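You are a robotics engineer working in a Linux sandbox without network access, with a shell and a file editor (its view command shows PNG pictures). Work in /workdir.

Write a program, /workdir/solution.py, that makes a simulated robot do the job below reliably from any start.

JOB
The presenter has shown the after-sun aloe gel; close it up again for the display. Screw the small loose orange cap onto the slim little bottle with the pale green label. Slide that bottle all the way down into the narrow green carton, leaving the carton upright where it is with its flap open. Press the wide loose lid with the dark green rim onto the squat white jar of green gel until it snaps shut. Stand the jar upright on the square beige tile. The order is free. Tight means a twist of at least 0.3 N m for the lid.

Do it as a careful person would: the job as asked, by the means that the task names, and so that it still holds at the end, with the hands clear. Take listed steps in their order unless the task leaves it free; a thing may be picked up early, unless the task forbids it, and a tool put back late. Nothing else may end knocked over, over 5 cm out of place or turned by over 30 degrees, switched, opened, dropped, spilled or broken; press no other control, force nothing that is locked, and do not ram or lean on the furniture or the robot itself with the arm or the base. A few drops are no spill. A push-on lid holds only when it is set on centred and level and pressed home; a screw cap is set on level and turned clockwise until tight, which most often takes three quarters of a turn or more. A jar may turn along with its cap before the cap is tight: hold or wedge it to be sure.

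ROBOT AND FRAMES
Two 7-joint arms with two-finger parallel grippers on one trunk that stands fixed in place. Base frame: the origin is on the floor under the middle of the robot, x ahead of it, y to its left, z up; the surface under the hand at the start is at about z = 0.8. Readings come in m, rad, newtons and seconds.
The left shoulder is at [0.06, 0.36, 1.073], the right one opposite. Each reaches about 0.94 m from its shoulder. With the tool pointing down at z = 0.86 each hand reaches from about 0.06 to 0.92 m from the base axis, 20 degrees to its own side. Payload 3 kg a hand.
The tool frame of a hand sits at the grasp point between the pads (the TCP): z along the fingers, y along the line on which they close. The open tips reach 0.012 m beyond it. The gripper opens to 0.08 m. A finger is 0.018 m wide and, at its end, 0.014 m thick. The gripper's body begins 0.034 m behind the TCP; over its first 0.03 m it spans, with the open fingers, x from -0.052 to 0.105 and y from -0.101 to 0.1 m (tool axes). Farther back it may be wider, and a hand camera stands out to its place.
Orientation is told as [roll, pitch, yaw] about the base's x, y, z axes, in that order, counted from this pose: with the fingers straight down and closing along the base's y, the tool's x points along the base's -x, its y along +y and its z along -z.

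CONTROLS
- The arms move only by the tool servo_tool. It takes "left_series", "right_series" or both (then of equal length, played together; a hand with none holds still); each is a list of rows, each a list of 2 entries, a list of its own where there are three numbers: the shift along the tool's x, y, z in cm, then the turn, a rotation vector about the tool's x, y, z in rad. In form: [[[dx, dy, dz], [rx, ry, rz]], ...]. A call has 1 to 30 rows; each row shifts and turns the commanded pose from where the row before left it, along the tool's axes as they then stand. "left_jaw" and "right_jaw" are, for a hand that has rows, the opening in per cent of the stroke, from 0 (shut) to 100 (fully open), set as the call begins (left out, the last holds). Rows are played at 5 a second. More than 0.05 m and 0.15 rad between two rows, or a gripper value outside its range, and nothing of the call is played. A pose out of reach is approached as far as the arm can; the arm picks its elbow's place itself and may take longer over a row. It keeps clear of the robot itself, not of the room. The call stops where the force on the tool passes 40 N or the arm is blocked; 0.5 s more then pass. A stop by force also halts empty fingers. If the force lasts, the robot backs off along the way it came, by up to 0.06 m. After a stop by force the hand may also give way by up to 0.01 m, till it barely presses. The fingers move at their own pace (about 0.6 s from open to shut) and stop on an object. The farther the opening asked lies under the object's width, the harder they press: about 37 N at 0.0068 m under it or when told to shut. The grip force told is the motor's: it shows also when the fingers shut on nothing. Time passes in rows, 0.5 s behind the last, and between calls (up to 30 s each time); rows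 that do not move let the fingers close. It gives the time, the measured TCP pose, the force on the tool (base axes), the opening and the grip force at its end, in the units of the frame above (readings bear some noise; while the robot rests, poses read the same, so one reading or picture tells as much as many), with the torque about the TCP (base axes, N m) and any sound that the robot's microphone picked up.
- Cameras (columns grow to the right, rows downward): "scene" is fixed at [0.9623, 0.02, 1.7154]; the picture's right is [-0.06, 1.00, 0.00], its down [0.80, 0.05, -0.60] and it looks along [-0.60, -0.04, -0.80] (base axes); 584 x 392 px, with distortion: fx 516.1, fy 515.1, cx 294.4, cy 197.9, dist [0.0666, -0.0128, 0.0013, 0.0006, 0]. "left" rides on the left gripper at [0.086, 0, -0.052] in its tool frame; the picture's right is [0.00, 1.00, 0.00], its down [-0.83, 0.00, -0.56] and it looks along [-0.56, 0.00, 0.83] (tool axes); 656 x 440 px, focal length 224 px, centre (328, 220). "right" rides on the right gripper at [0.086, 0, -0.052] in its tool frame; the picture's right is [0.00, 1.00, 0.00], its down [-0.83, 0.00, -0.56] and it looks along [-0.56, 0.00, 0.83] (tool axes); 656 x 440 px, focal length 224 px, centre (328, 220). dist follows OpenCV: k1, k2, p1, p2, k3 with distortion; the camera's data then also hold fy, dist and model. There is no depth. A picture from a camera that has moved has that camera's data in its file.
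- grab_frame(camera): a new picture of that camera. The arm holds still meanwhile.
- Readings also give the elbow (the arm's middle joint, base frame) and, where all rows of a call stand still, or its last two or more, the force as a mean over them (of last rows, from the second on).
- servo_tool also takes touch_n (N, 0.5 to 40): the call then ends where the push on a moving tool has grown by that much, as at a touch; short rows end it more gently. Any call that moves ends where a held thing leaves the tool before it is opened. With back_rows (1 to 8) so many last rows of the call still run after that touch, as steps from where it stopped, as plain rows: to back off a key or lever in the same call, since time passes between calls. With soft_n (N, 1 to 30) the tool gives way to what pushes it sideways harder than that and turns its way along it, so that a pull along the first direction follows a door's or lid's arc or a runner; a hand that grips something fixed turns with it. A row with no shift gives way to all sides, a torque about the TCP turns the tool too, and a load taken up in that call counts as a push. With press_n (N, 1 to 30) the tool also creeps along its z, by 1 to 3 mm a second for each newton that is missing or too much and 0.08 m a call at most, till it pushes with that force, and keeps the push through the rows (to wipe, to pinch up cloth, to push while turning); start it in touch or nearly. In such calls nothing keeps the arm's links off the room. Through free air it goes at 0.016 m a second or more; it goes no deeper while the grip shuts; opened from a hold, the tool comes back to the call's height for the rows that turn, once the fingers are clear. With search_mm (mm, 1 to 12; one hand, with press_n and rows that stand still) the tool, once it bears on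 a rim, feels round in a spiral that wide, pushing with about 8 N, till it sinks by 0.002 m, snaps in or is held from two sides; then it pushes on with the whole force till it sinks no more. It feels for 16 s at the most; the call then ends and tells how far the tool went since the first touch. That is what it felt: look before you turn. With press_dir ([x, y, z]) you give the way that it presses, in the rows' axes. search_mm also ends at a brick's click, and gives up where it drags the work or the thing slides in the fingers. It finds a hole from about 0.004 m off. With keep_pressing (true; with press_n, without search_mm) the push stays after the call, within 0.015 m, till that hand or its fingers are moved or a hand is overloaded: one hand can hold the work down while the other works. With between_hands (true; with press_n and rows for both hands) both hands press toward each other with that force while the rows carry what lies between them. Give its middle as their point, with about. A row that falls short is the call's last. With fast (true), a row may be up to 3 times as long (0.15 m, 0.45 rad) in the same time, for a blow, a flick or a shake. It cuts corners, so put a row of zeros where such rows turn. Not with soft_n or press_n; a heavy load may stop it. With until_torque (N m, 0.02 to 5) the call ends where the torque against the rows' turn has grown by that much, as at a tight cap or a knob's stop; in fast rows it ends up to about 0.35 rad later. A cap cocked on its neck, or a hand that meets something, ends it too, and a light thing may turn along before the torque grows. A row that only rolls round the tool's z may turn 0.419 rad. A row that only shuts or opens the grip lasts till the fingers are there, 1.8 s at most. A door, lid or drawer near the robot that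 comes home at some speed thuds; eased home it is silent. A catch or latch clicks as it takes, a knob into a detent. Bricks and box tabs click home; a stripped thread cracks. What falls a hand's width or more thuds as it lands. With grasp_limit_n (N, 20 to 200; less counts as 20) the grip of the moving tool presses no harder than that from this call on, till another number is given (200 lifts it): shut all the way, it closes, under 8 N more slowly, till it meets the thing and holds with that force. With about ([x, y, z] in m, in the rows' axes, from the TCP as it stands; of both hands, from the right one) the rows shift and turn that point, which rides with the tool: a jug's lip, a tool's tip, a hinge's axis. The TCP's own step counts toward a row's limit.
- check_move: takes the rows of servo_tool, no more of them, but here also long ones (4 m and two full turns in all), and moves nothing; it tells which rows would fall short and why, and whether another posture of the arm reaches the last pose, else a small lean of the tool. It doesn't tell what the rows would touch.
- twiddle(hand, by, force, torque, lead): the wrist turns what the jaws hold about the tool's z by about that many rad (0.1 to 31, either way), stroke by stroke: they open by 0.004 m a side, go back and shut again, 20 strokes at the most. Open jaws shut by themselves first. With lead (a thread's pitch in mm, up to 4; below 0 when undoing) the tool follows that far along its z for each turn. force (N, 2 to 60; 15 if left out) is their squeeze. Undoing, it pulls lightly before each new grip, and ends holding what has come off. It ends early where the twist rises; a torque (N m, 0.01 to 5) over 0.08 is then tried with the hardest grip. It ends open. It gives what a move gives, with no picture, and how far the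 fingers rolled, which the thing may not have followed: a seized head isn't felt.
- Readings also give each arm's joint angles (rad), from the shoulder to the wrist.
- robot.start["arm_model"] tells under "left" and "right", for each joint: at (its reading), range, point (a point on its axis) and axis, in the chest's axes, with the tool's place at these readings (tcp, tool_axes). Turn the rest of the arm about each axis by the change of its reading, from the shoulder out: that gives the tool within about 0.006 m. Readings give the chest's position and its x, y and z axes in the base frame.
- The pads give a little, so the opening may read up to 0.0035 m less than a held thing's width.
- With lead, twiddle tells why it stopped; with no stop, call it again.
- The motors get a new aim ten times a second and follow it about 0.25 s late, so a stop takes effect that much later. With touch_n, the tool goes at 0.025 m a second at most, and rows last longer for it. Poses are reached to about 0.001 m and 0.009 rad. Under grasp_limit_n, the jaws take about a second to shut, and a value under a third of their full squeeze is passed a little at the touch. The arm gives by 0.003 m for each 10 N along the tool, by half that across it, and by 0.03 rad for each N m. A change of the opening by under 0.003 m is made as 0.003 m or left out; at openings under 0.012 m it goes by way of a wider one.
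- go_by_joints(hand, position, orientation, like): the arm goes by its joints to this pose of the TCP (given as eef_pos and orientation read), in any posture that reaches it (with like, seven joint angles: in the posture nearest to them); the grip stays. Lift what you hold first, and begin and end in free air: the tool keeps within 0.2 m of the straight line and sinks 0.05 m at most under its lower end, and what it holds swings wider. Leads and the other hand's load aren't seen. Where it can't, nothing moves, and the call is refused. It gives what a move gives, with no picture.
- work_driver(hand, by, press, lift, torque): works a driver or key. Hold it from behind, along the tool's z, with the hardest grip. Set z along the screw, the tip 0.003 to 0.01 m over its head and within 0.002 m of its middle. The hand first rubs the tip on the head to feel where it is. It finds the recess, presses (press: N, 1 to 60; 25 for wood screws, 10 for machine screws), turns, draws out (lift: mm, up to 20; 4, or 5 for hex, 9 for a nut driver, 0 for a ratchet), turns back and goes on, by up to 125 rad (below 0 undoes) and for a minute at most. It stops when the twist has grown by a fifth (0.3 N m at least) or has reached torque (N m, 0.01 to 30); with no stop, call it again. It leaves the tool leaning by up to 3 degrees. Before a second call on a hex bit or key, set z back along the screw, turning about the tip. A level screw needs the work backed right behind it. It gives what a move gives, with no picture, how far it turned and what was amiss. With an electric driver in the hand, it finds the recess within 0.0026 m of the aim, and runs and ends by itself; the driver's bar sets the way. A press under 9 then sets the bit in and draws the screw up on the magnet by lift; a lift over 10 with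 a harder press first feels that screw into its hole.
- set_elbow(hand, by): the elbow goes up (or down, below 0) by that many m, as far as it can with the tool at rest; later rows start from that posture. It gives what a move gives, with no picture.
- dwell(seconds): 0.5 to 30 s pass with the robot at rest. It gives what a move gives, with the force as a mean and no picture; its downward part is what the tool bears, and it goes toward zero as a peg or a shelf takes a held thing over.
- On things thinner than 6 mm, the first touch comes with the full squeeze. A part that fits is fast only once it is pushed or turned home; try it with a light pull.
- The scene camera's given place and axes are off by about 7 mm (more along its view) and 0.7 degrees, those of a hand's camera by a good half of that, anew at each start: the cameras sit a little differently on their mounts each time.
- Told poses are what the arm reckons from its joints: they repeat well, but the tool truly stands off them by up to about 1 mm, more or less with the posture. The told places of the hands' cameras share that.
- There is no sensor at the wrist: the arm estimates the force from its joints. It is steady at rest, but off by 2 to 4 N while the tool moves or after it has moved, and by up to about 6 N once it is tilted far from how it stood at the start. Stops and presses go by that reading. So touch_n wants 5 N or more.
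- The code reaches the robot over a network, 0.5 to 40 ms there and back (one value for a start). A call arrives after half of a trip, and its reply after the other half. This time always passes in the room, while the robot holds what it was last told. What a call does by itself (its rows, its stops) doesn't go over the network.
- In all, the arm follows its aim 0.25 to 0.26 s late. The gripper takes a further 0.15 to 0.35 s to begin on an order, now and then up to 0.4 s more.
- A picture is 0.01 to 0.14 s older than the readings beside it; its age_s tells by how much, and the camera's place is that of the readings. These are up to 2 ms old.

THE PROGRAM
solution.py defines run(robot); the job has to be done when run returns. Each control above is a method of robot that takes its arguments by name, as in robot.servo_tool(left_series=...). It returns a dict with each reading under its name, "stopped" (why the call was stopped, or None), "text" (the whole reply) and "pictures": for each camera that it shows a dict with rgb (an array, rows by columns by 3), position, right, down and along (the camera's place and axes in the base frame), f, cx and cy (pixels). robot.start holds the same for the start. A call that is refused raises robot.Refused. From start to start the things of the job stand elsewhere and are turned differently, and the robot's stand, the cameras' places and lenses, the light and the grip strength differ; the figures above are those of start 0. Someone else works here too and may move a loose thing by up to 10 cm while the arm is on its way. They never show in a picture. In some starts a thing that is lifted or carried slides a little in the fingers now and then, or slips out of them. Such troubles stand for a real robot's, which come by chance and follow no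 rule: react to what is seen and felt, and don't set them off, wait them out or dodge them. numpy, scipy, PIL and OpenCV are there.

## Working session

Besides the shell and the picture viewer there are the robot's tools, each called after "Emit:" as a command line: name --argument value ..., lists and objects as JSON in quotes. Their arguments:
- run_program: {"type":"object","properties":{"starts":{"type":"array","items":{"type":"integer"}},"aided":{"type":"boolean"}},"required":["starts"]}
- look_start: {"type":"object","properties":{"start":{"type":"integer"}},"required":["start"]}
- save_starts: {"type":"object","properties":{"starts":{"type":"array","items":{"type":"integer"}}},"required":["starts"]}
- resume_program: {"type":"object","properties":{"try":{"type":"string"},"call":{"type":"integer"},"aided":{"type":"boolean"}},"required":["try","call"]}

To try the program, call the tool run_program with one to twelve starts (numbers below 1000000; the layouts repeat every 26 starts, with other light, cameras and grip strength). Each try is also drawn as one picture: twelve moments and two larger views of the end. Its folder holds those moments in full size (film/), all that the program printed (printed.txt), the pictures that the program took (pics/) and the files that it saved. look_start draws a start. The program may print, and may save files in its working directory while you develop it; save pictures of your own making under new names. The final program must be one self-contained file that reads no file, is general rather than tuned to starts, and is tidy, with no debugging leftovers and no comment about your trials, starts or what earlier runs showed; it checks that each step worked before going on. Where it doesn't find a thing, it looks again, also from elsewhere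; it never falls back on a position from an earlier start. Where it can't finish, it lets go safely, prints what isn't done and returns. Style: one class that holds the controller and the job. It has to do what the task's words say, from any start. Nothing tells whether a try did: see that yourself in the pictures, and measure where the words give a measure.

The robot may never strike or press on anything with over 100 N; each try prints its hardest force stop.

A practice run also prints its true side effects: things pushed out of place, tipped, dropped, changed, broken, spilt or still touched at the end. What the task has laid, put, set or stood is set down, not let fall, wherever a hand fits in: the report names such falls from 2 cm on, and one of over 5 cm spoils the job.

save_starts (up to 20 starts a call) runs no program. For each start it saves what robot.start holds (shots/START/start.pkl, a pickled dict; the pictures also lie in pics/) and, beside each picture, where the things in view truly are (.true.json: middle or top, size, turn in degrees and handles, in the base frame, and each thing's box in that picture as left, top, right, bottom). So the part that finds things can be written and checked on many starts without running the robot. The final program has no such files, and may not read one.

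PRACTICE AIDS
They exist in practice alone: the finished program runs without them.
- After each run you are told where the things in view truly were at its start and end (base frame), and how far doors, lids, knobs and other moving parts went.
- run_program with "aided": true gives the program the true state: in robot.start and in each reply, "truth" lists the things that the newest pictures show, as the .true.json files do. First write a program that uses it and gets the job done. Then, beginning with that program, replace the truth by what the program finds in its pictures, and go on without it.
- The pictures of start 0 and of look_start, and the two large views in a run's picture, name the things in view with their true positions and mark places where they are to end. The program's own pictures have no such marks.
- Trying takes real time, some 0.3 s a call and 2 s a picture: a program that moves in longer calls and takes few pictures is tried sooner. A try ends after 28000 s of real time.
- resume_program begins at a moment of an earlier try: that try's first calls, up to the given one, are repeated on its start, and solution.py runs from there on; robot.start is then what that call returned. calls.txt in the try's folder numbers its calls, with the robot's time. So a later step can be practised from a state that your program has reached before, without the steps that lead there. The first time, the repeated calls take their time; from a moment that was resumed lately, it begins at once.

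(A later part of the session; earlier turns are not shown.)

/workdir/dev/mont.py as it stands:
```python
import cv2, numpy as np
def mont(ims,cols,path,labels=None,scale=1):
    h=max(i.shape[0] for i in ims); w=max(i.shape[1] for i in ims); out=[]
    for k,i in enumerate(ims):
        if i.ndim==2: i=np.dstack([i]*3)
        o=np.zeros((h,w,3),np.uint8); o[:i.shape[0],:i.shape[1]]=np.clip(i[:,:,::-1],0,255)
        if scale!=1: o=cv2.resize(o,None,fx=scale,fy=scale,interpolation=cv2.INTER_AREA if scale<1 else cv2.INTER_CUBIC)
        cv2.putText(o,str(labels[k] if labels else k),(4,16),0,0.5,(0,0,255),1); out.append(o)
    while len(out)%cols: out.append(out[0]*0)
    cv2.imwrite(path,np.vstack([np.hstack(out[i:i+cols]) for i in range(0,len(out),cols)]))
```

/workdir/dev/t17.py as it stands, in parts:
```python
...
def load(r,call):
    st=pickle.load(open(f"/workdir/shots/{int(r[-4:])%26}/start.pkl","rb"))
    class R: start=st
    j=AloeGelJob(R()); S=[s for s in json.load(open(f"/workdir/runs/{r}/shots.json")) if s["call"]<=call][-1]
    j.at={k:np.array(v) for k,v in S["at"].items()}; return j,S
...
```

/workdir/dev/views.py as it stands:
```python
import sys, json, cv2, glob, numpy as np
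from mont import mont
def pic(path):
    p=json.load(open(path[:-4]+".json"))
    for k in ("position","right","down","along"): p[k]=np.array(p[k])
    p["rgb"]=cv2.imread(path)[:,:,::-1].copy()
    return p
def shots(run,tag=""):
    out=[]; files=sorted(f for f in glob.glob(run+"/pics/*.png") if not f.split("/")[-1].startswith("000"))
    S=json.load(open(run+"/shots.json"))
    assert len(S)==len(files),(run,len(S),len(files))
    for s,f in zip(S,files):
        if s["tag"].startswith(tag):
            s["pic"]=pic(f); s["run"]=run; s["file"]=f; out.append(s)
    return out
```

Emit:
run_program --starts '[3016,3017,3018,3019,3020,3021,3022,3023,3024,3025,3026,3027]'

```text
start 3016: the program ran to its end; ended at 206 s after 124 calls; force stops 0; side effects: none; picture: runs/028_start3016/film.png
truly, at the start (base frame, m): aloe gel bottle middle [0.443, 0.331, 0.861], turned -92.0 degrees; gel carton top [0.515, -0.185, 0.802], turned -111.0 degrees; aloe gel jar middle [0.54, 0.054, 0.825], turned -62.0 degrees; swatch tile middle [0.542, -0.335, 0.806], turned 140.0 degrees; gel carton tuck flap middle [0.569, -0.206, 0.95], turned to 19.5 degrees (shut 0.0, open 80.0); gel carton lid middle [0.552, -0.2, 0.94], turned to 170.0 degrees (shut 0.0, open 170.0); gel carton middle [0.515, -0.185, 0.868], turned -111.0 degrees; lid middle [0.43, 0.28, 0.808], turned -90.0 degrees; lid middle [0.6, -0.04, 0.805], turned -90.0 degrees; pink shuttlecock middle [0.718, -0.116, 0.821], turned -41.0 degrees; blue shuttlecock middle [0.705, -0.218, 0.821], turned 25.0 degrees; face mask box lid middle [0.954, -0.055, 1.005], turned to -0.0 degrees (shut 0.0, open 170.0); face mask sachet middle [0.798, 0.01, 0.807]; face mask sachet middle [0.8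, 0.01, 0.802]; face mask sachet middle [0.762, 0.085, 0.804]; diving mask middle [0.767, -0.386, 0.85], turned -90.0 degrees
truly, at the end (base frame, m): gel carton top [0.508, -0.183, 0.802], turned -112.0 degrees; aloe gel jar middle [0.542, -0.335, 0.837], turned -130.0 degrees; swatch tile middle [0.542, -0.335, 0.806], turned 140.0 degrees; water mist bottle trigger middle [0.53, -0.619, 0.98], turned to -0.0 degrees (shut 0.0, open 20.0); water mist bottle middle [0.53, -0.65, 0.912], turned -90.0 degrees; makeup brush middle [0.37, -0.58, 0.816], turned -70.0 degrees
truly, parts that move: gel carton tuck flap turns from 0 (shut) to 80 (open) degrees: 19.5 at the start, 19.5 to 19.6 on the way, 19.6 at the end; gel carton lid turns from 0 (shut) to 170 (open) degrees: 170 at the start, 170 to 170 on the way, 170 at the end; face mask box lid turns from 0 (shut) to 170 (open) degrees: -0 at the start, -0 to -0 on the way, -0 at the end; water mist bottle trigger turns from 0 (shut) to 20 (open) degrees: -0 at the start, -0 to -0 on the way, -0 at the end

start 3017: the program ran to its end; ended at 207 s after 123 calls; force stops 0; side effects: none; picture: runs/028_start3017/film.png
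truly, at the start (base frame, m): aloe gel bottle middle [0.438, 0.263, 0.861], turned 27.0 degrees; gel carton top [0.527, 0.11, 0.802], turned -2.0 degrees; aloe gel jar middle [0.568, 0.254, 0.825], turned 178.0 degrees; swatch tile middle [0.452, -0.205, 0.806], turned -11.0 degrees; gel carton tuck flap middle [0.529, 0.168, 0.95], turned to 19.5 degrees (shut 0.0, open 80.0); gel carton lid middle [0.529, 0.15, 0.94], turned to 170.0 degrees (shut 0.0, open 170.0); lid middle [0.48, 0.33, 0.808], turned -90.0 degrees; gel carton middle [0.527, 0.11, 0.868], turned -2.0 degrees; lid middle [0.65, 0.01, 0.805], turned -90.0 degrees; pink shuttlecock middle [0.768, -0.066, 0.821], turned -41.0 degrees; blue shuttlecock middle [0.755, -0.168, 0.821], turned 25.0 degrees; face mask sachet middle [0.848, 0.06, 0.807]; face mask sachet middle [0.812, 0.135, 0.804]; face mask sachet middle [0.85, 0.06, 0.802]; face mask box lid middle [1.004, -0.005, 1.005], turned to -0.0 degrees (shut 0.0, open 170.0); face mask sachet middle [0.82, 0.252, 0.802]
truly, at the end (base frame, m): aloe gel bottle middle [0.527, 0.111, 0.863], turned -106.0 degrees; gel carton top [0.527, 0.11, 0.802], turned -2.0 degrees; aloe gel jar middle [0.454, -0.207, 0.837], turned -135.0 degrees; swatch tile middle [0.452, -0.205, 0.806], turned -12.0 degrees; water mist bottle trigger middle [0.58, -0.569, 0.98], turned to -0.0 degrees (shut 0.0, open 20.0); makeup brush middle [0.42, -0.53, 0.816], turned -70.0 degrees; water mist bottle middle [0.58, -0.6, 0.912], turned -90.0 degrees
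truly, parts that move: gel carton tuck flap turns from 0 (shut) to 80 (open) degrees: 19.5 at the start, 19.5 to 19.5 on the way, 19.5 at the end; gel carton lid turns from 0 (shut) to 170 (open) degrees: 170 at the start, 170 to 170 on the way, 170 at the end; face mask box lid turns from 0 (shut) to 170 (open) degrees: -0 at the start, -0 to -0 on the way, -0 at the end; water mist bottle trigger turns from 0 (shut) to 20 (open) degrees: -0 at the start, -0 to -0 on the way, -0 at the end

start 3018: the program ran to its end; ended at 211 s after 126 calls; force stops 0; side effects: none; picture: runs/028_start3018/film.png
truly, at the start (base frame, m): aloe gel bottle middle [0.348, -0.008, 0.861], turned -176.0 degrees; gel carton top [0.395, 0.246, 0.802], turned -26.0 degrees; aloe gel jar middle [0.526, 0.191, 0.825], turned 179.0 degrees; swatch tile middle [0.4, -0.232, 0.806], turned 174.0 degrees; gel carton tuck flap middle [0.42, 0.298, 0.95], turned to 19.5 degrees (shut 0.0, open 80.0); gel carton lid middle [0.413, 0.282, 0.94], turned to 170.0 degrees (shut 0.0, open 170.0); gel carton middle [0.395, 0.246, 0.868], turned -26.0 degrees; lid middle [0.43, 0.33, 0.808], turned -90.0 degrees; lid middle [0.6, 0.01, 0.805], turned -90.0 degrees; blue shuttlecock middle [0.705, -0.168, 0.821], turned 25.0 degrees; pink shuttlecock middle [0.718, -0.066, 0.821], turned -41.0 degrees; face mask sachet middle [0.77, 0.252, 0.802]; face mask sachet middle [0.762, 0.135, 0.804]; face mask box lid middle [0.954, -0.005, 1.005], turned to -0.0 degrees (shut 0.0, open 170.0); blue badminton racket middle [0.811, 0.384, 0.814], turned 110.0 degrees; diving mask middle [0.767, -0.336, 0.85], turned -90.0 degrees
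truly, at the end (base frame, m): aloe gel bottle middle [0.393, 0.249, 0.863], turned 144.0 degrees; gel carton top [0.395, 0.246, 0.802], turned -26.0 degrees; aloe gel jar middle [0.401, -0.233, 0.837], turned 160.0 degrees; swatch tile middle [0.4, -0.232, 0.806], turned 174.0 degrees; water mist bottle trigger middle [0.53, -0.569, 0.98], turned to -0.0 degrees (shut 0.0, open 20.0); gel carton tuck flap middle [0.42, 0.298, 0.95], turned to 19.6 degrees (shut 0.0, open 80.0); water mist bottle middle [0.53, -0.6, 0.912], turned -90.0 degrees; gel carton lid middle [0.413, 0.282, 0.94], turned to 170.0 degrees (shut 0.0, open 170.0); makeup brush middle [0.37, -0.53, 0.816], turned -70.0 degrees; lid middle [0.393, 0.249, 0.919], turned 46.0 degrees
truly, parts that move: gel carton tuck flap turns from 0 (shut) to 80 (open) degrees: 19.5 at the start, 19.5 to 19.6 on the way, 19.6 at the end; gel carton lid turns from 0 (shut) to 170 (open) degrees: 170 at the start, 170 to 170 on the way, 170 at the end; face mask box lid turns from 0 (shut) to 170 (open) degrees: -0 at the start, -0 to -0 on the way, -0 at the end; body mask box lid turns from 0 (shut) to 170 (open) degrees: -0 at the start, -0 to -0 on the way, -0 at the end; water mist bottle trigger turns from 0 (shut) to 20 (open) degrees: -0 at the start, -0 to -0 on the way, -0 at the end

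start 3019: the program ran to its end; ended at 182 s after 108 calls; force stops 0; side effects: none; picture: runs/028_start3019/film.png
truly, at the start (base frame, m): aloe gel bottle middle [0.499, 0.115, 0.861], turned -162.0 degrees; gel carton top [0.34, -0.241, 0.802], turned 134.0 degrees; aloe gel jar middle [0.432, 0.134, 0.825], turned 93.0 degrees; swatch tile middle [0.466, -0.046, 0.806], turned -178.0 degrees; lid middle [0.43, 0.28, 0.808], turned -90.0 degrees; gel carton lid middle [0.311, -0.269, 0.94], turned to 170.0 degrees (shut 0.0, open 170.0); gel carton tuck flap middle [0.299, -0.281, 0.95], turned to 19.5 degrees (shut 0.0, open 80.0); gel carton middle [0.34, -0.241, 0.868], turned 134.0 degrees; blue shuttlecock middle [0.705, -0.218, 0.821], turned 25.0 degrees; face mask sachet middle [0.77, 0.202, 0.802]; lid middle [0.6, -0.04, 0.805], turned -90.0 degrees; pink shuttlecock middle [0.718, -0.116, 0.821], turned -41.0 degrees; blue badminton racket middle [0.811, 0.334, 0.814], turned 110.0 degrees; face mask sachet middle [0.762, 0.085, 0.804]; diving mask middle [0.767, -0.386, 0.85], turned -90.0 degrees; face mask sachet middle [0.835, 0.172, 0.814]
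truly, at the end (base frame, m): gel carton top [0.34, -0.241, 0.802], turned 135.0 degrees; aloe gel jar middle [0.467, -0.046, 0.837], turned 47.0 degrees; swatch tile middle [0.466, -0.046, 0.806], turned -178.0 degrees; water mist bottle trigger middle [0.53, -0.619, 0.98], turned to -0.0 degrees (shut 0.0, open 20.0); gel carton tuck flap middle [0.299, -0.282, 0.95], turned to 19.6 degrees (shut 0.0, open 80.0); water mist bottle middle [0.53, -0.65, 0.912], turned -90.0 degrees; gel carton lid middle [0.311, -0.269, 0.94], turned to 170.0 degrees (shut 0.0, open 170.0); makeup brush middle [0.37, -0.58, 0.816], turned -70.0 degrees; lid middle [0.34, -0.239, 0.919], turned -78.0 degrees
truly, parts that move: gel carton lid turns from 0 (shut) to 170 (open) degrees: 170 at the start, 170 to 170 on the way, 170 at the end; gel carton tuck flap turns from 0 (shut) to 80 (open) degrees: 19.5 at the start, 19.5 to 19.6 on the way, 19.6 at the end; water mist bottle trigger turns from 0 (shut) to 20 (open) degrees: -0 at the start, -0 to -0 on the way, -0 at the end; body mask box lid turns from 0 (shut) to 170 (open) degrees: -0 at the start, -0 to -0 on the way, -0 at the end; face mask box lid turns from 0 (shut) to 170 (open) degrees: -0 at the start, -0 to -0 on the way, -0 at the end

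start 3020: the program ran to its end; ended at 207 s after 122 calls; force stops 0; side effects: none; picture: runs/028_start3020/film.png
truly, at the start (base frame, m): aloe gel bottle middle [0.512, 0.186, 0.861], turned 9.0 degrees; gel carton top [0.583, -0.171, 0.802], turned 152.0 degrees; aloe gel jar middle [0.646, -0.004, 0.825], turned -166.0 degrees; swatch tile middle [0.589, -0.365, 0.806], turned 58.0 degrees; gel carton tuck flap middle [0.556, -0.222, 0.95], turned to 19.5 degrees (shut 0.0, open 80.0); gel carton lid middle [0.564, -0.207, 0.94], turned to 170.0 degrees (shut 0.0, open 170.0); lid middle [0.63, 0.18, 0.808], turned -90.0 degrees; gel carton middle [0.583, -0.171, 0.868], turned 152.0 degrees; lid middle [0.8, -0.14, 0.805], turned -90.0 degrees; blue shuttlecock middle [0.904, -0.318, 0.821], turned 25.0 degrees
truly, at the end (base frame, m): gel carton top [0.583, -0.171, 0.802], turned 153.0 degrees; aloe gel jar middle [0.59, -0.366, 0.837], turned 173.0 degrees; swatch tile middle [0.589, -0.365, 0.806], turned 58.0 degrees
truly, parts that move: gel carton tuck flap turns from 0 (shut) to 80 (open) degrees: 19.5 at the start, 19.5 to 19.6 on the way, 19.6 at the end; gel carton lid turns from 0 (shut) to 170 (open) degrees: 170 at the start, 170 to 170 on the way, 170 at the end; face mask box lid turns from 0 (shut) to 170 (open) degrees: -0 at the start, -0 to -0 on the way, -0 at the end

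start 3021: the program ran to its end; ended at 183 s after 107 calls; force stops 0; side effects: none; picture: runs/028_start3021/film.png
truly, at the start (base frame, m): aloe gel bottle middle [0.518, 0.049, 0.861], turned 116.0 degrees; gel carton top [0.379, -0.056, 0.802], turned -178.0 degrees; aloe gel jar middle [0.626, 0.346, 0.825], turned -117.0 degrees; swatch tile middle [0.445, -0.227, 0.806], turned 40.0 degrees; gel carton tuck flap middle [0.381, -0.114, 0.95], turned to 19.5 degrees (shut 0.0, open 80.0); gel carton lid middle [0.38, -0.096, 0.94], turned to 170.0 degrees (shut 0.0, open 170.0); lid middle [0.65, -0.04, 0.805], turned -90.0 degrees; pink shuttlecock middle [0.768, -0.116, 0.821], turned -41.0 degrees; blue shuttlecock middle [0.755, -0.218, 0.821], turned 25.0 degrees; gel carton middle [0.379, -0.056, 0.868], turned -178.0 degrees; lid middle [0.48, 0.28, 0.808], turned -90.0 degrees; face mask sachet middle [0.848, 0.01, 0.807]; face mask box lid middle [1.004, -0.055, 1.005], turned to -0.0 degrees (shut 0.0, open 170.0); face mask sachet middle [0.85, 0.01, 0.802]; face mask sachet middle [0.812, 0.085, 0.804]; diving mask middle [0.817, -0.386, 0.85], turned -90.0 degrees
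truly, at the end (base frame, m): aloe gel bottle middle [0.378, -0.056, 0.863], turned -29.0 degrees; gel carton top [0.379, -0.056, 0.802], turned -178.0 degrees; aloe gel jar middle [0.447, -0.227, 0.837], turned -162.0 degrees; swatch tile middle [0.445, -0.227, 0.806], turned 40.0 degrees; water mist bottle trigger middle [0.58, -0.619, 0.98], turned to -0.0 degrees (shut 0.0, open 20.0); makeup brush middle [0.42, -0.58, 0.816], turned -70.0 degrees; water mist bottle middle [0.58, -0.65, 0.912], turned -90.0 degrees
truly, parts that move: gel carton tuck flap turns from 0 (shut) to 80 (open) degrees: 19.5 at the start, 19.5 to 19.6 on the way, 19.6 at the end; gel carton lid turns from 0 (shut) to 170 (open) degrees: 170 at the start, 170 to 170 on the way, 170 at the end; face mask box lid turns from 0 (shut) to 170 (open) degrees: -0 at the start, -0 to -0 on the way, -0 at the end; water mist bottle trigger turns from 0 (shut) to 20 (open) degrees: -0 at the start, -0 to -0 on the way, -0 at the end

start 3022: the program ran to its end; ended at 183 s after 112 calls; force stops 0; side effects: none; picture: runs/028_start3022/film.png
truly, at the start (base frame, m): aloe gel bottle middle [0.558, 0.324, 0.861], turned -131.0 degrees; gel carton top [0.464, 0.083, 0.802], turned -39.0 degrees; aloe gel jar middle [0.437, -0.029, 0.825], turned -38.0 degrees; swatch tile middle [0.479, -0.346, 0.806], turned -172.0 degrees; gel carton tuck flap middle [0.5, 0.128, 0.95], turned to 19.5 degrees (shut 0.0, open 80.0); gel carton lid middle [0.489, 0.114, 0.94], turned to 170.0 degrees (shut 0.0, open 170.0); pink shuttlecock middle [0.718, -0.116, 0.821], turned -41.0 degrees; blue shuttlecock middle [0.705, -0.218, 0.821], turned 25.0 degrees; lid middle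 [0.43, 0.28, 0.808], turned -90.0 degrees; lid middle [0.6, -0.04, 0.805], turned -90.0 degrees; gel carton middle [0.464, 0.083, 0.868], turned -39.0 degrees; face mask box lid middle [0.954, -0.055, 1.005], turned to -0.0 degrees (shut 0.0, open 170.0); face mask sachet middle [0.798, 0.01, 0.807]; diving mask middle [0.767, -0.385, 0.85], turned -90.0 degrees; face mask sachet middle [0.8, 0.01, 0.802]; face mask box middle [0.954, -0.055, 0.902], turned -89.0 degrees
truly, at the end (base frame, m): aloe gel bottle middle [0.464, 0.083, 0.863], turned 164.0 degrees; gel carton top [0.464, 0.083, 0.802], turned -38.0 degrees; aloe gel jar middle [0.48, -0.342, 0.837], turned -77.0 degrees; swatch tile middle [0.479, -0.346, 0.806], turned -172.0 degrees; water mist bottle trigger middle [0.53, -0.619, 0.98], turned to -0.0 degrees (shut 0.0, open 20.0); water mist bottle middle [0.53, -0.65, 0.912], turned -90.0 degrees; makeup brush middle [0.37, -0.58, 0.816], turned -70.0 degrees; lid middle [0.48, -0.342, 0.86], turned -118.0 degrees
truly, parts that move: gel carton tuck flap turns from 0 (shut) to 80 (open) degrees: 19.5 at the start, 19.5 to 19.6 on the way, 19.6 at the end; gel carton lid turns from 0 (shut) to 170 (open) degrees: 170 at the start, 170 to 170 on the way, 170 at the end; face mask box lid turns from 0 (shut) to 170 (open) degrees: -0 at the start, -0 to -0 on the way, -0 at the end; water mist bottle trigger turns from 0 (shut) to 20 (open) degrees: -0 at the start, -0 to -0 on the way, -0 at the end; body mask box lid turns from 0 (shut) to 170 (open) degrees: -0 at the start, -0 to -0 on the way, -0 at the end

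start 3023: the program ran to its end; ended at 247 s after 149 calls; force stops 0; side effects: none; picture: runs/028_start3023/film.png
truly, at the start (base frame, m): aloe gel bottle middle [0.427, 0.18, 0.861], turned -95.0 degrees; gel carton top [0.375, 0.066, 0.802], turned -22.0 degrees; aloe gel jar middle [0.497, -0.015, 0.825], turned 115.0 degrees; swatch tile middle [0.451, -0.254, 0.806], turned 50.0 degrees; blue shuttlecock middle [0.705, -0.218, 0.821], turned 25.0 degrees; pink shuttlecock middle [0.718, -0.116, 0.821], turned -41.0 degrees; lid middle [0.6, -0.04, 0.805], turned -90.0 degrees; diving mask middle [0.767, -0.386, 0.85], turned -90.0 degrees; snorkel middle [0.786, -0.396, 0.824], turned -90.0 degrees; gel carton tuck flap middle [0.397, 0.119, 0.95], turned to 19.5 degrees (shut 0.0, open 80.0); lid middle [0.43, 0.28, 0.808], turned -90.0 degrees; gel carton lid middle [0.39, 0.103, 0.94], turned to 170.0 degrees (shut 0.0, open 170.0); blue badminton racket middle [0.811, 0.334, 0.814], turned 110.0 degrees; gel carton middle [0.375, 0.066, 0.868], turned -22.0 degrees; face mask sachet middle [0.77, 0.202, 0.802]; face mask sachet middle [0.798, 0.01, 0.807]
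truly, at the end (base frame, m): aloe gel bottle middle [0.378, 0.064, 0.863], turned 166.0 degrees; gel carton top [0.375, 0.066, 0.802], turned -22.0 degrees; aloe gel jar middle [0.453, -0.255, 0.837], turned 92.0 degrees; swatch tile middle [0.451, -0.254, 0.806], turned 50.0 degrees; water mist bottle trigger middle [0.53, -0.619, 0.98], turned to -0.0 degrees (shut 0.0, open 20.0); water mist bottle middle [0.53, -0.65, 0.912], turned -90.0 degrees; makeup brush middle [0.37, -0.58, 0.816], turned -70.0 degrees
truly, parts that move: gel carton tuck flap turns from 0 (shut) to 80 (open) degrees: 19.5 at the start, 19.5 to 19.5 on the way, 19.5 at the end; gel carton lid turns from 0 (shut) to 170 (open) degrees: 170 at the start, 170 to 170 on the way, 170 at the end; body mask box lid turns from 0 (shut) to 170 (open) degrees: -0 at the start, -0 to -0 on the way, -0 at the end; water mist bottle trigger turns from 0 (shut) to 20 (open) degrees: -0 at the start, -0 to -0 on the way, -0 at the end; face mask box lid turns from 0 (shut) to 170 (open) degrees: -0 at the start, -0 to -0 on the way, -0 at the end
Setback: the bottle slipped out of the left hand

start 3024: the program ran to its end; ended at 225 s after 136 calls; force stops 0; side effects: none; picture: runs/028_start3024/film.png
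truly, at the start (base frame, m): aloe gel bottle middle [0.445, -0.084, 0.861], turned -64.0 degrees; gel carton top [0.415, 0.065, 0.802], turned 174.0 degrees; aloe gel jar middle [0.431, 0.153, 0.825], turned 28.0 degrees; swatch tile middle [0.597, -0.199, 0.806], turned -24.0 degrees; gel carton lid middle [0.411, 0.025, 0.94], turned to 170.0 degrees (shut 0.0, open 170.0); gel carton tuck flap middle [0.409, 0.008, 0.95], turned to 19.5 degrees (shut 0.0, open 80.0); lid middle [0.48, 0.28, 0.808], turned -90.0 degrees; gel carton middle [0.415, 0.065, 0.868], turned 174.0 degrees; lid middle [0.65, -0.04, 0.805], turned -90.0 degrees; blue shuttlecock middle [0.755, -0.218, 0.821], turned 25.0 degrees; face mask sachet middle [0.82, 0.202, 0.802]; pink shuttlecock middle [0.768, -0.116, 0.821], turned -41.0 degrees; face mask sachet middle [0.812, 0.085, 0.804]; blue badminton racket middle [0.861, 0.334, 0.814], turned 110.0 degrees
truly, at the end (base frame, m): aloe gel bottle middle [0.405, 0.062, 0.863], turned 166.0 degrees; gel carton top [0.41, 0.063, 0.802], turned 179.0 degrees; aloe gel jar middle [0.597, -0.202, 0.837], turned 10.0 degrees; swatch tile middle [0.597, -0.199, 0.806], turned -24.0 degrees; water mist bottle trigger middle [0.58, -0.619, 0.98], turned to -0.0 degrees (shut 0.0, open 20.0); makeup brush middle [0.42, -0.58, 0.816], turned -70.0 degrees; water mist bottle middle [0.58, -0.65, 0.912], turned -90.0 degrees
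truly, parts that move: gel carton lid turns from 0 (shut) to 170 (open) degrees: 170 at the start, 170 to 170 on the way, 170 at the end; gel carton tuck flap turns from 0 (shut) to 80 (open) degrees: 19.5 at the start, 19.5 to 19.6 on the way, 19.6 at the end; water mist bottle trigger turns from 0 (shut) to 20 (open) degrees: -0 at the start, -0 to -0 on the way, -0 at the end; body mask box lid turns from 0 (shut) to 170 (open) degrees: -0 at the start, -0 to -0 on the way, -0 at the end; face mask box lid turns from 0 (shut) to 170 (open) degrees: -0 at the start, -0 to -0 on the way, -0 at the end

start 3025: the program ran to its end; ended at 238 s after 144 calls; force stops 0; side effects: none; picture: runs/028_start3025/film.png
truly, at the start (base frame, m): aloe gel bottle middle [0.53, 0.058, 0.861], turned 23.0 degrees; gel carton top [0.491, 0.218, 0.802], turned -120.0 degrees; aloe gel jar middle [0.57, 0.13, 0.825], turned 96.0 degrees; swatch tile middle [0.549, -0.299, 0.806], turned 111.0 degrees; gel carton tuck flap middle [0.541, 0.189, 0.95], turned to 19.5 degrees (shut 0.0, open 80.0); gel carton lid middle [0.526, 0.198, 0.94], turned to 170.0 degrees (shut 0.0, open 170.0); gel carton middle [0.491, 0.218, 0.868], turned -120.0 degrees; lid middle [0.43, 0.28, 0.808], turned -90.0 degrees; blue shuttlecock middle [0.705, -0.218, 0.821], turned 25.0 degrees; pink shuttlecock middle [0.718, -0.116, 0.821], turned -41.0 degrees; diving mask middle [0.767, -0.386, 0.85], turned -90.0 degrees; lid middle [0.6, -0.04, 0.805], turned -90.0 degrees; face mask box lid middle [0.954, -0.055, 1.005], turned to -0.0 degrees (shut 0.0, open 170.0); snorkel middle [0.786, -0.396, 0.824], turned -90.0 degrees; face mask sachet middle [0.77, 0.202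, 0.802]; blue badminton racket middle [0.811, 0.334, 0.814], turned 110.0 degrees
truly, at the end (base frame, m): aloe gel bottle middle [0.492, 0.219, 0.863], turned -132.0 degrees; aloe gel jar middle [0.549, -0.298, 0.837], turned 59.0 degrees; swatch tile middle [0.549, -0.299, 0.806], turned 111.0 degrees; water mist bottle trigger middle [0.53, -0.619, 0.98], turned to -0.0 degrees (shut 0.0, open 20.0); water mist bottle middle [0.53, -0.65, 0.912], turned -90.0 degrees; makeup brush middle [0.37, -0.58, 0.816], turned -70.0 degrees
truly, parts that move: gel carton tuck flap turns from 0 (shut) to 80 (open) degrees: 19.5 at the start, 19.5 to 19.5 on the way, 19.5 at the end; gel carton lid turns from 0 (shut) to 170 (open) degrees: 170 at the start, 170 to 170 on the way, 170 at the end; face mask box lid turns from 0 (shut) to 170 (open) degrees: -0 at the start, -0 to -0 on the way, -0 at the end; water mist bottle trigger turns from 0 (shut) to 20 (open) degrees: -0 at the start, -0 to -0 on the way, -0 at the end; body mask box lid turns from 0 (shut) to 170 (open) degrees: -0 at the start, -0 to -0 on the way, -0 at the end

start 3026: the program ran to its end; ended at 179 s after 107 calls; force stops 0; side effects: none; picture: runs/028_start3026/film.png
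truly, at the start (base frame, m): aloe gel bottle middle [0.582, 0.23, 0.861], turned -16.0 degrees; gel carton top [0.422, -0.04, 0.802], turned -154.0 degrees; aloe gel jar middle [0.382, 0.137, 0.825], turned -136.0 degrees; swatch tile middle [0.472, -0.147, 0.806], turned -84.0 degrees; gel carton tuck flap middle [0.447, -0.092, 0.95], turned to 19.5 degrees (shut 0.0, open 80.0); gel carton lid middle [0.44, -0.076, 0.94], turned to 170.0 degrees (shut 0.0, open 170.0); gel carton middle [0.422, -0.04, 0.868], turned -154.0 degrees; blue shuttlecock middle [0.705, -0.168, 0.821], turned 25.0 degrees; lid middle [0.43, 0.33, 0.808], turned -90.0 degrees; lid middle [0.6, 0.01, 0.805], turned -90.0 degrees; pink shuttlecock middle [0.718, -0.066, 0.821], turned -41.0 degrees; diving mask middle [0.767, -0.336, 0.85], turned -90.0 degrees; blue badminton racket middle [0.811, 0.384, 0.814], turned 110.0 degrees; face mask sachet middle [0.77, 0.252, 0.802]; snorkel middle [0.786, -0.346, 0.824], turned -90.0 degrees; face mask sachet middle [0.835, 0.222, 0.814]
truly, at the end (base frame, m): aloe gel bottle middle [0.422, -0.04, 0.863], turned -125.0 degrees; gel carton top [0.422, -0.04, 0.802], turned -154.0 degrees; aloe gel jar middle [0.463, -0.157, 0.837], turned -117.0 degrees; swatch tile middle [0.472, -0.147, 0.806], turned -84.0 degrees; water mist bottle trigger middle [0.53, -0.569, 0.98], turned to -0.0 degrees (shut 0.0, open 20.0); water mist bottle middle [0.53, -0.6, 0.912], turned -90.0 degrees; makeup brush middle [0.37, -0.53, 0.816], turned -70.0 degrees
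truly, parts that move: gel carton tuck flap turns from 0 (shut) to 80 (open) degrees: 19.5 at the start, 19.5 to 19.6 on the way, 19.6 at the end; gel carton lid turns from 0 (shut) to 170 (open) degrees: 170 at the start, 170 to 170 on the way, 170 at the end; body mask box lid turns from 0 (shut) to 170 (open) degrees: -0 at the start, -0 to -0 on the way, -0 at the end; water mist bottle trigger turns from 0 (shut) to 20 (open) degrees: -0 at the start, -0 to -0 on the way, -0 at the end; face mask box lid turns from 0 (shut) to 170 (open) degrees: -0 at the start, -0 to -0 on the way, -0 at the end

start 3027: the program ran to its end; ended at 263 s after 164 calls; force stops 0; side effects: none; picture: runs/028_start3027/film.png
truly, at the start (base frame, m): aloe gel bottle middle [0.454, 0.102, 0.861], turned 104.0 degrees; gel carton top [0.413, 0.043, 0.802], turned -74.0 degrees; aloe gel jar middle [0.532, 0.264, 0.825], turned 165.0 degrees; swatch tile middle [0.342, -0.066, 0.806], turned -174.0 degrees; gel carton tuck flap middle [0.469, 0.058, 0.95], turned to 19.5 degrees (shut 0.0, open 80.0); gel carton lid middle [0.452, 0.054, 0.94], turned to 170.0 degrees (shut 0.0, open 170.0); gel carton middle [0.413, 0.043, 0.868], turned -74.0 degrees; lid middle [0.55, -0.04, 0.805], turned -90.0 degrees; lid middle [0.38, 0.28, 0.808], turned -90.0 degrees; pink shuttlecock middle [0.668, -0.116, 0.821], turned -41.0 degrees; blue shuttlecock middle [0.655, -0.218, 0.821], turned 25.0 degrees; face mask sachet middle [0.712, 0.085, 0.804]; face mask sachet middle [0.748, 0.01, 0.807]; face mask sachet middle [0.75, 0.01, 0.802]; face mask box lid middle [0.904, -0.055, 1.005], turned to -0.0 degrees (shut 0.0, open 170.0); face mask sachet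 middle [0.72, 0.202, 0.802]
truly, at the end (base frame, m): aloe gel bottle middle [0.412, 0.032, 0.863], turned 126.0 degrees; gel carton top [0.413, 0.039, 0.802], turned -75.0 degrees; aloe gel jar middle [0.345, -0.068, 0.837], turned -148.0 degrees; swatch tile middle [0.342, -0.066, 0.806], turned -174.0 degrees; water mist bottle trigger middle [0.48, -0.619, 0.98], turned to -0.0 degrees (shut 0.0, open 20.0); water mist bottle middle [0.48, -0.65, 0.912], turned -90.0 degrees; makeup brush middle [0.32, -0.58, 0.816], turned -70.0 degrees
truly, parts that move: gel carton tuck flap turns from 0 (shut) to 80 (open) degrees: 19.5 at the start, 19.5 to 19.5 on the way, 19.5 at the end; gel carton lid turns from 0 (shut) to 170 (open) degrees: 170 at the start, 169.8 to 170 on the way, 169.8 at the end; face mask box lid turns from 0 (shut) to 170 (open) degrees: -0 at the start, -0 to -0 on the way, -0 at the end; water mist bottle trigger turns from 0 (shut) to 20 (open) degrees: -0 at the start, -0 to -0 on the way, -0 at the end; body mask box lid turns from 0 (shut) to 170 (open) degrees: -0 at the start, -0 to -0 on the way, -0 at the end
```

```bash
cd /workdir/dev; cat > ends.py <<'E'
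import sys,glob,pickle,numpy as np,cv2
from views import pic
from mont import mont
SC=pickle.load(open("scenes.pkl","rb"))
def px(p,P):
    d=P-p["position"]; z=d@p["along"]; return np.array([p["cx"]+p["f"]*(d@p["right"])/z,p["cy"]+p["f"]*(d@p["down"])/z]),z
ims=[];labs=[]
for r in sorted(glob.glob("/workdir/runs/"+sys.argv[1]+"*")):
    n=int(r.split("start")[1]); L=n%26
    if L not in SC: print("no layout",n); continue
    at=SC[L][0]; P=[pic(f) for f in sorted(glob.glob(r+"/pics/*.png"))[-4:]]
    for name,z,size in (("carton",.93,.045),("tile",.84,.07)):
        X=np.r_[at[name][:2],z]
        def merit(p):
            (u,v),d=px(p,X); ray=p["position"]-X
            return (ray[2]/np.linalg.norm(ray) if name=="carton" else -abs(ray[2]/np.linalg.norm(ray)-.8)) -10*(not(25<u<630 and 20<v<270))
        p=max(P,key=merit); (u,v),d=px(p,X); h=size*p["f"]/d
        M=np.array([[80/h,0,80-80*u/h],[0,80/h,80-80*v/h]]); ims.append(cv2.warpAffine(p["rgb"],M,(160,160),flags=cv2.INTER_CUBIC)); labs.append(n)
mont(ims,8,"v/a.png",labs)
E
python ends.py 028; python -c "
import pickle;print(sorted(pickle.load(open('scenes.pkl','rb'))))"
```

```text
[0, 1, 2, 3, 4, 5, 6, 7, 8, 9, 10, 11, 12, 13, 14, 15, 16, 17, 18, 19, 20, 21, 22, 25]
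```

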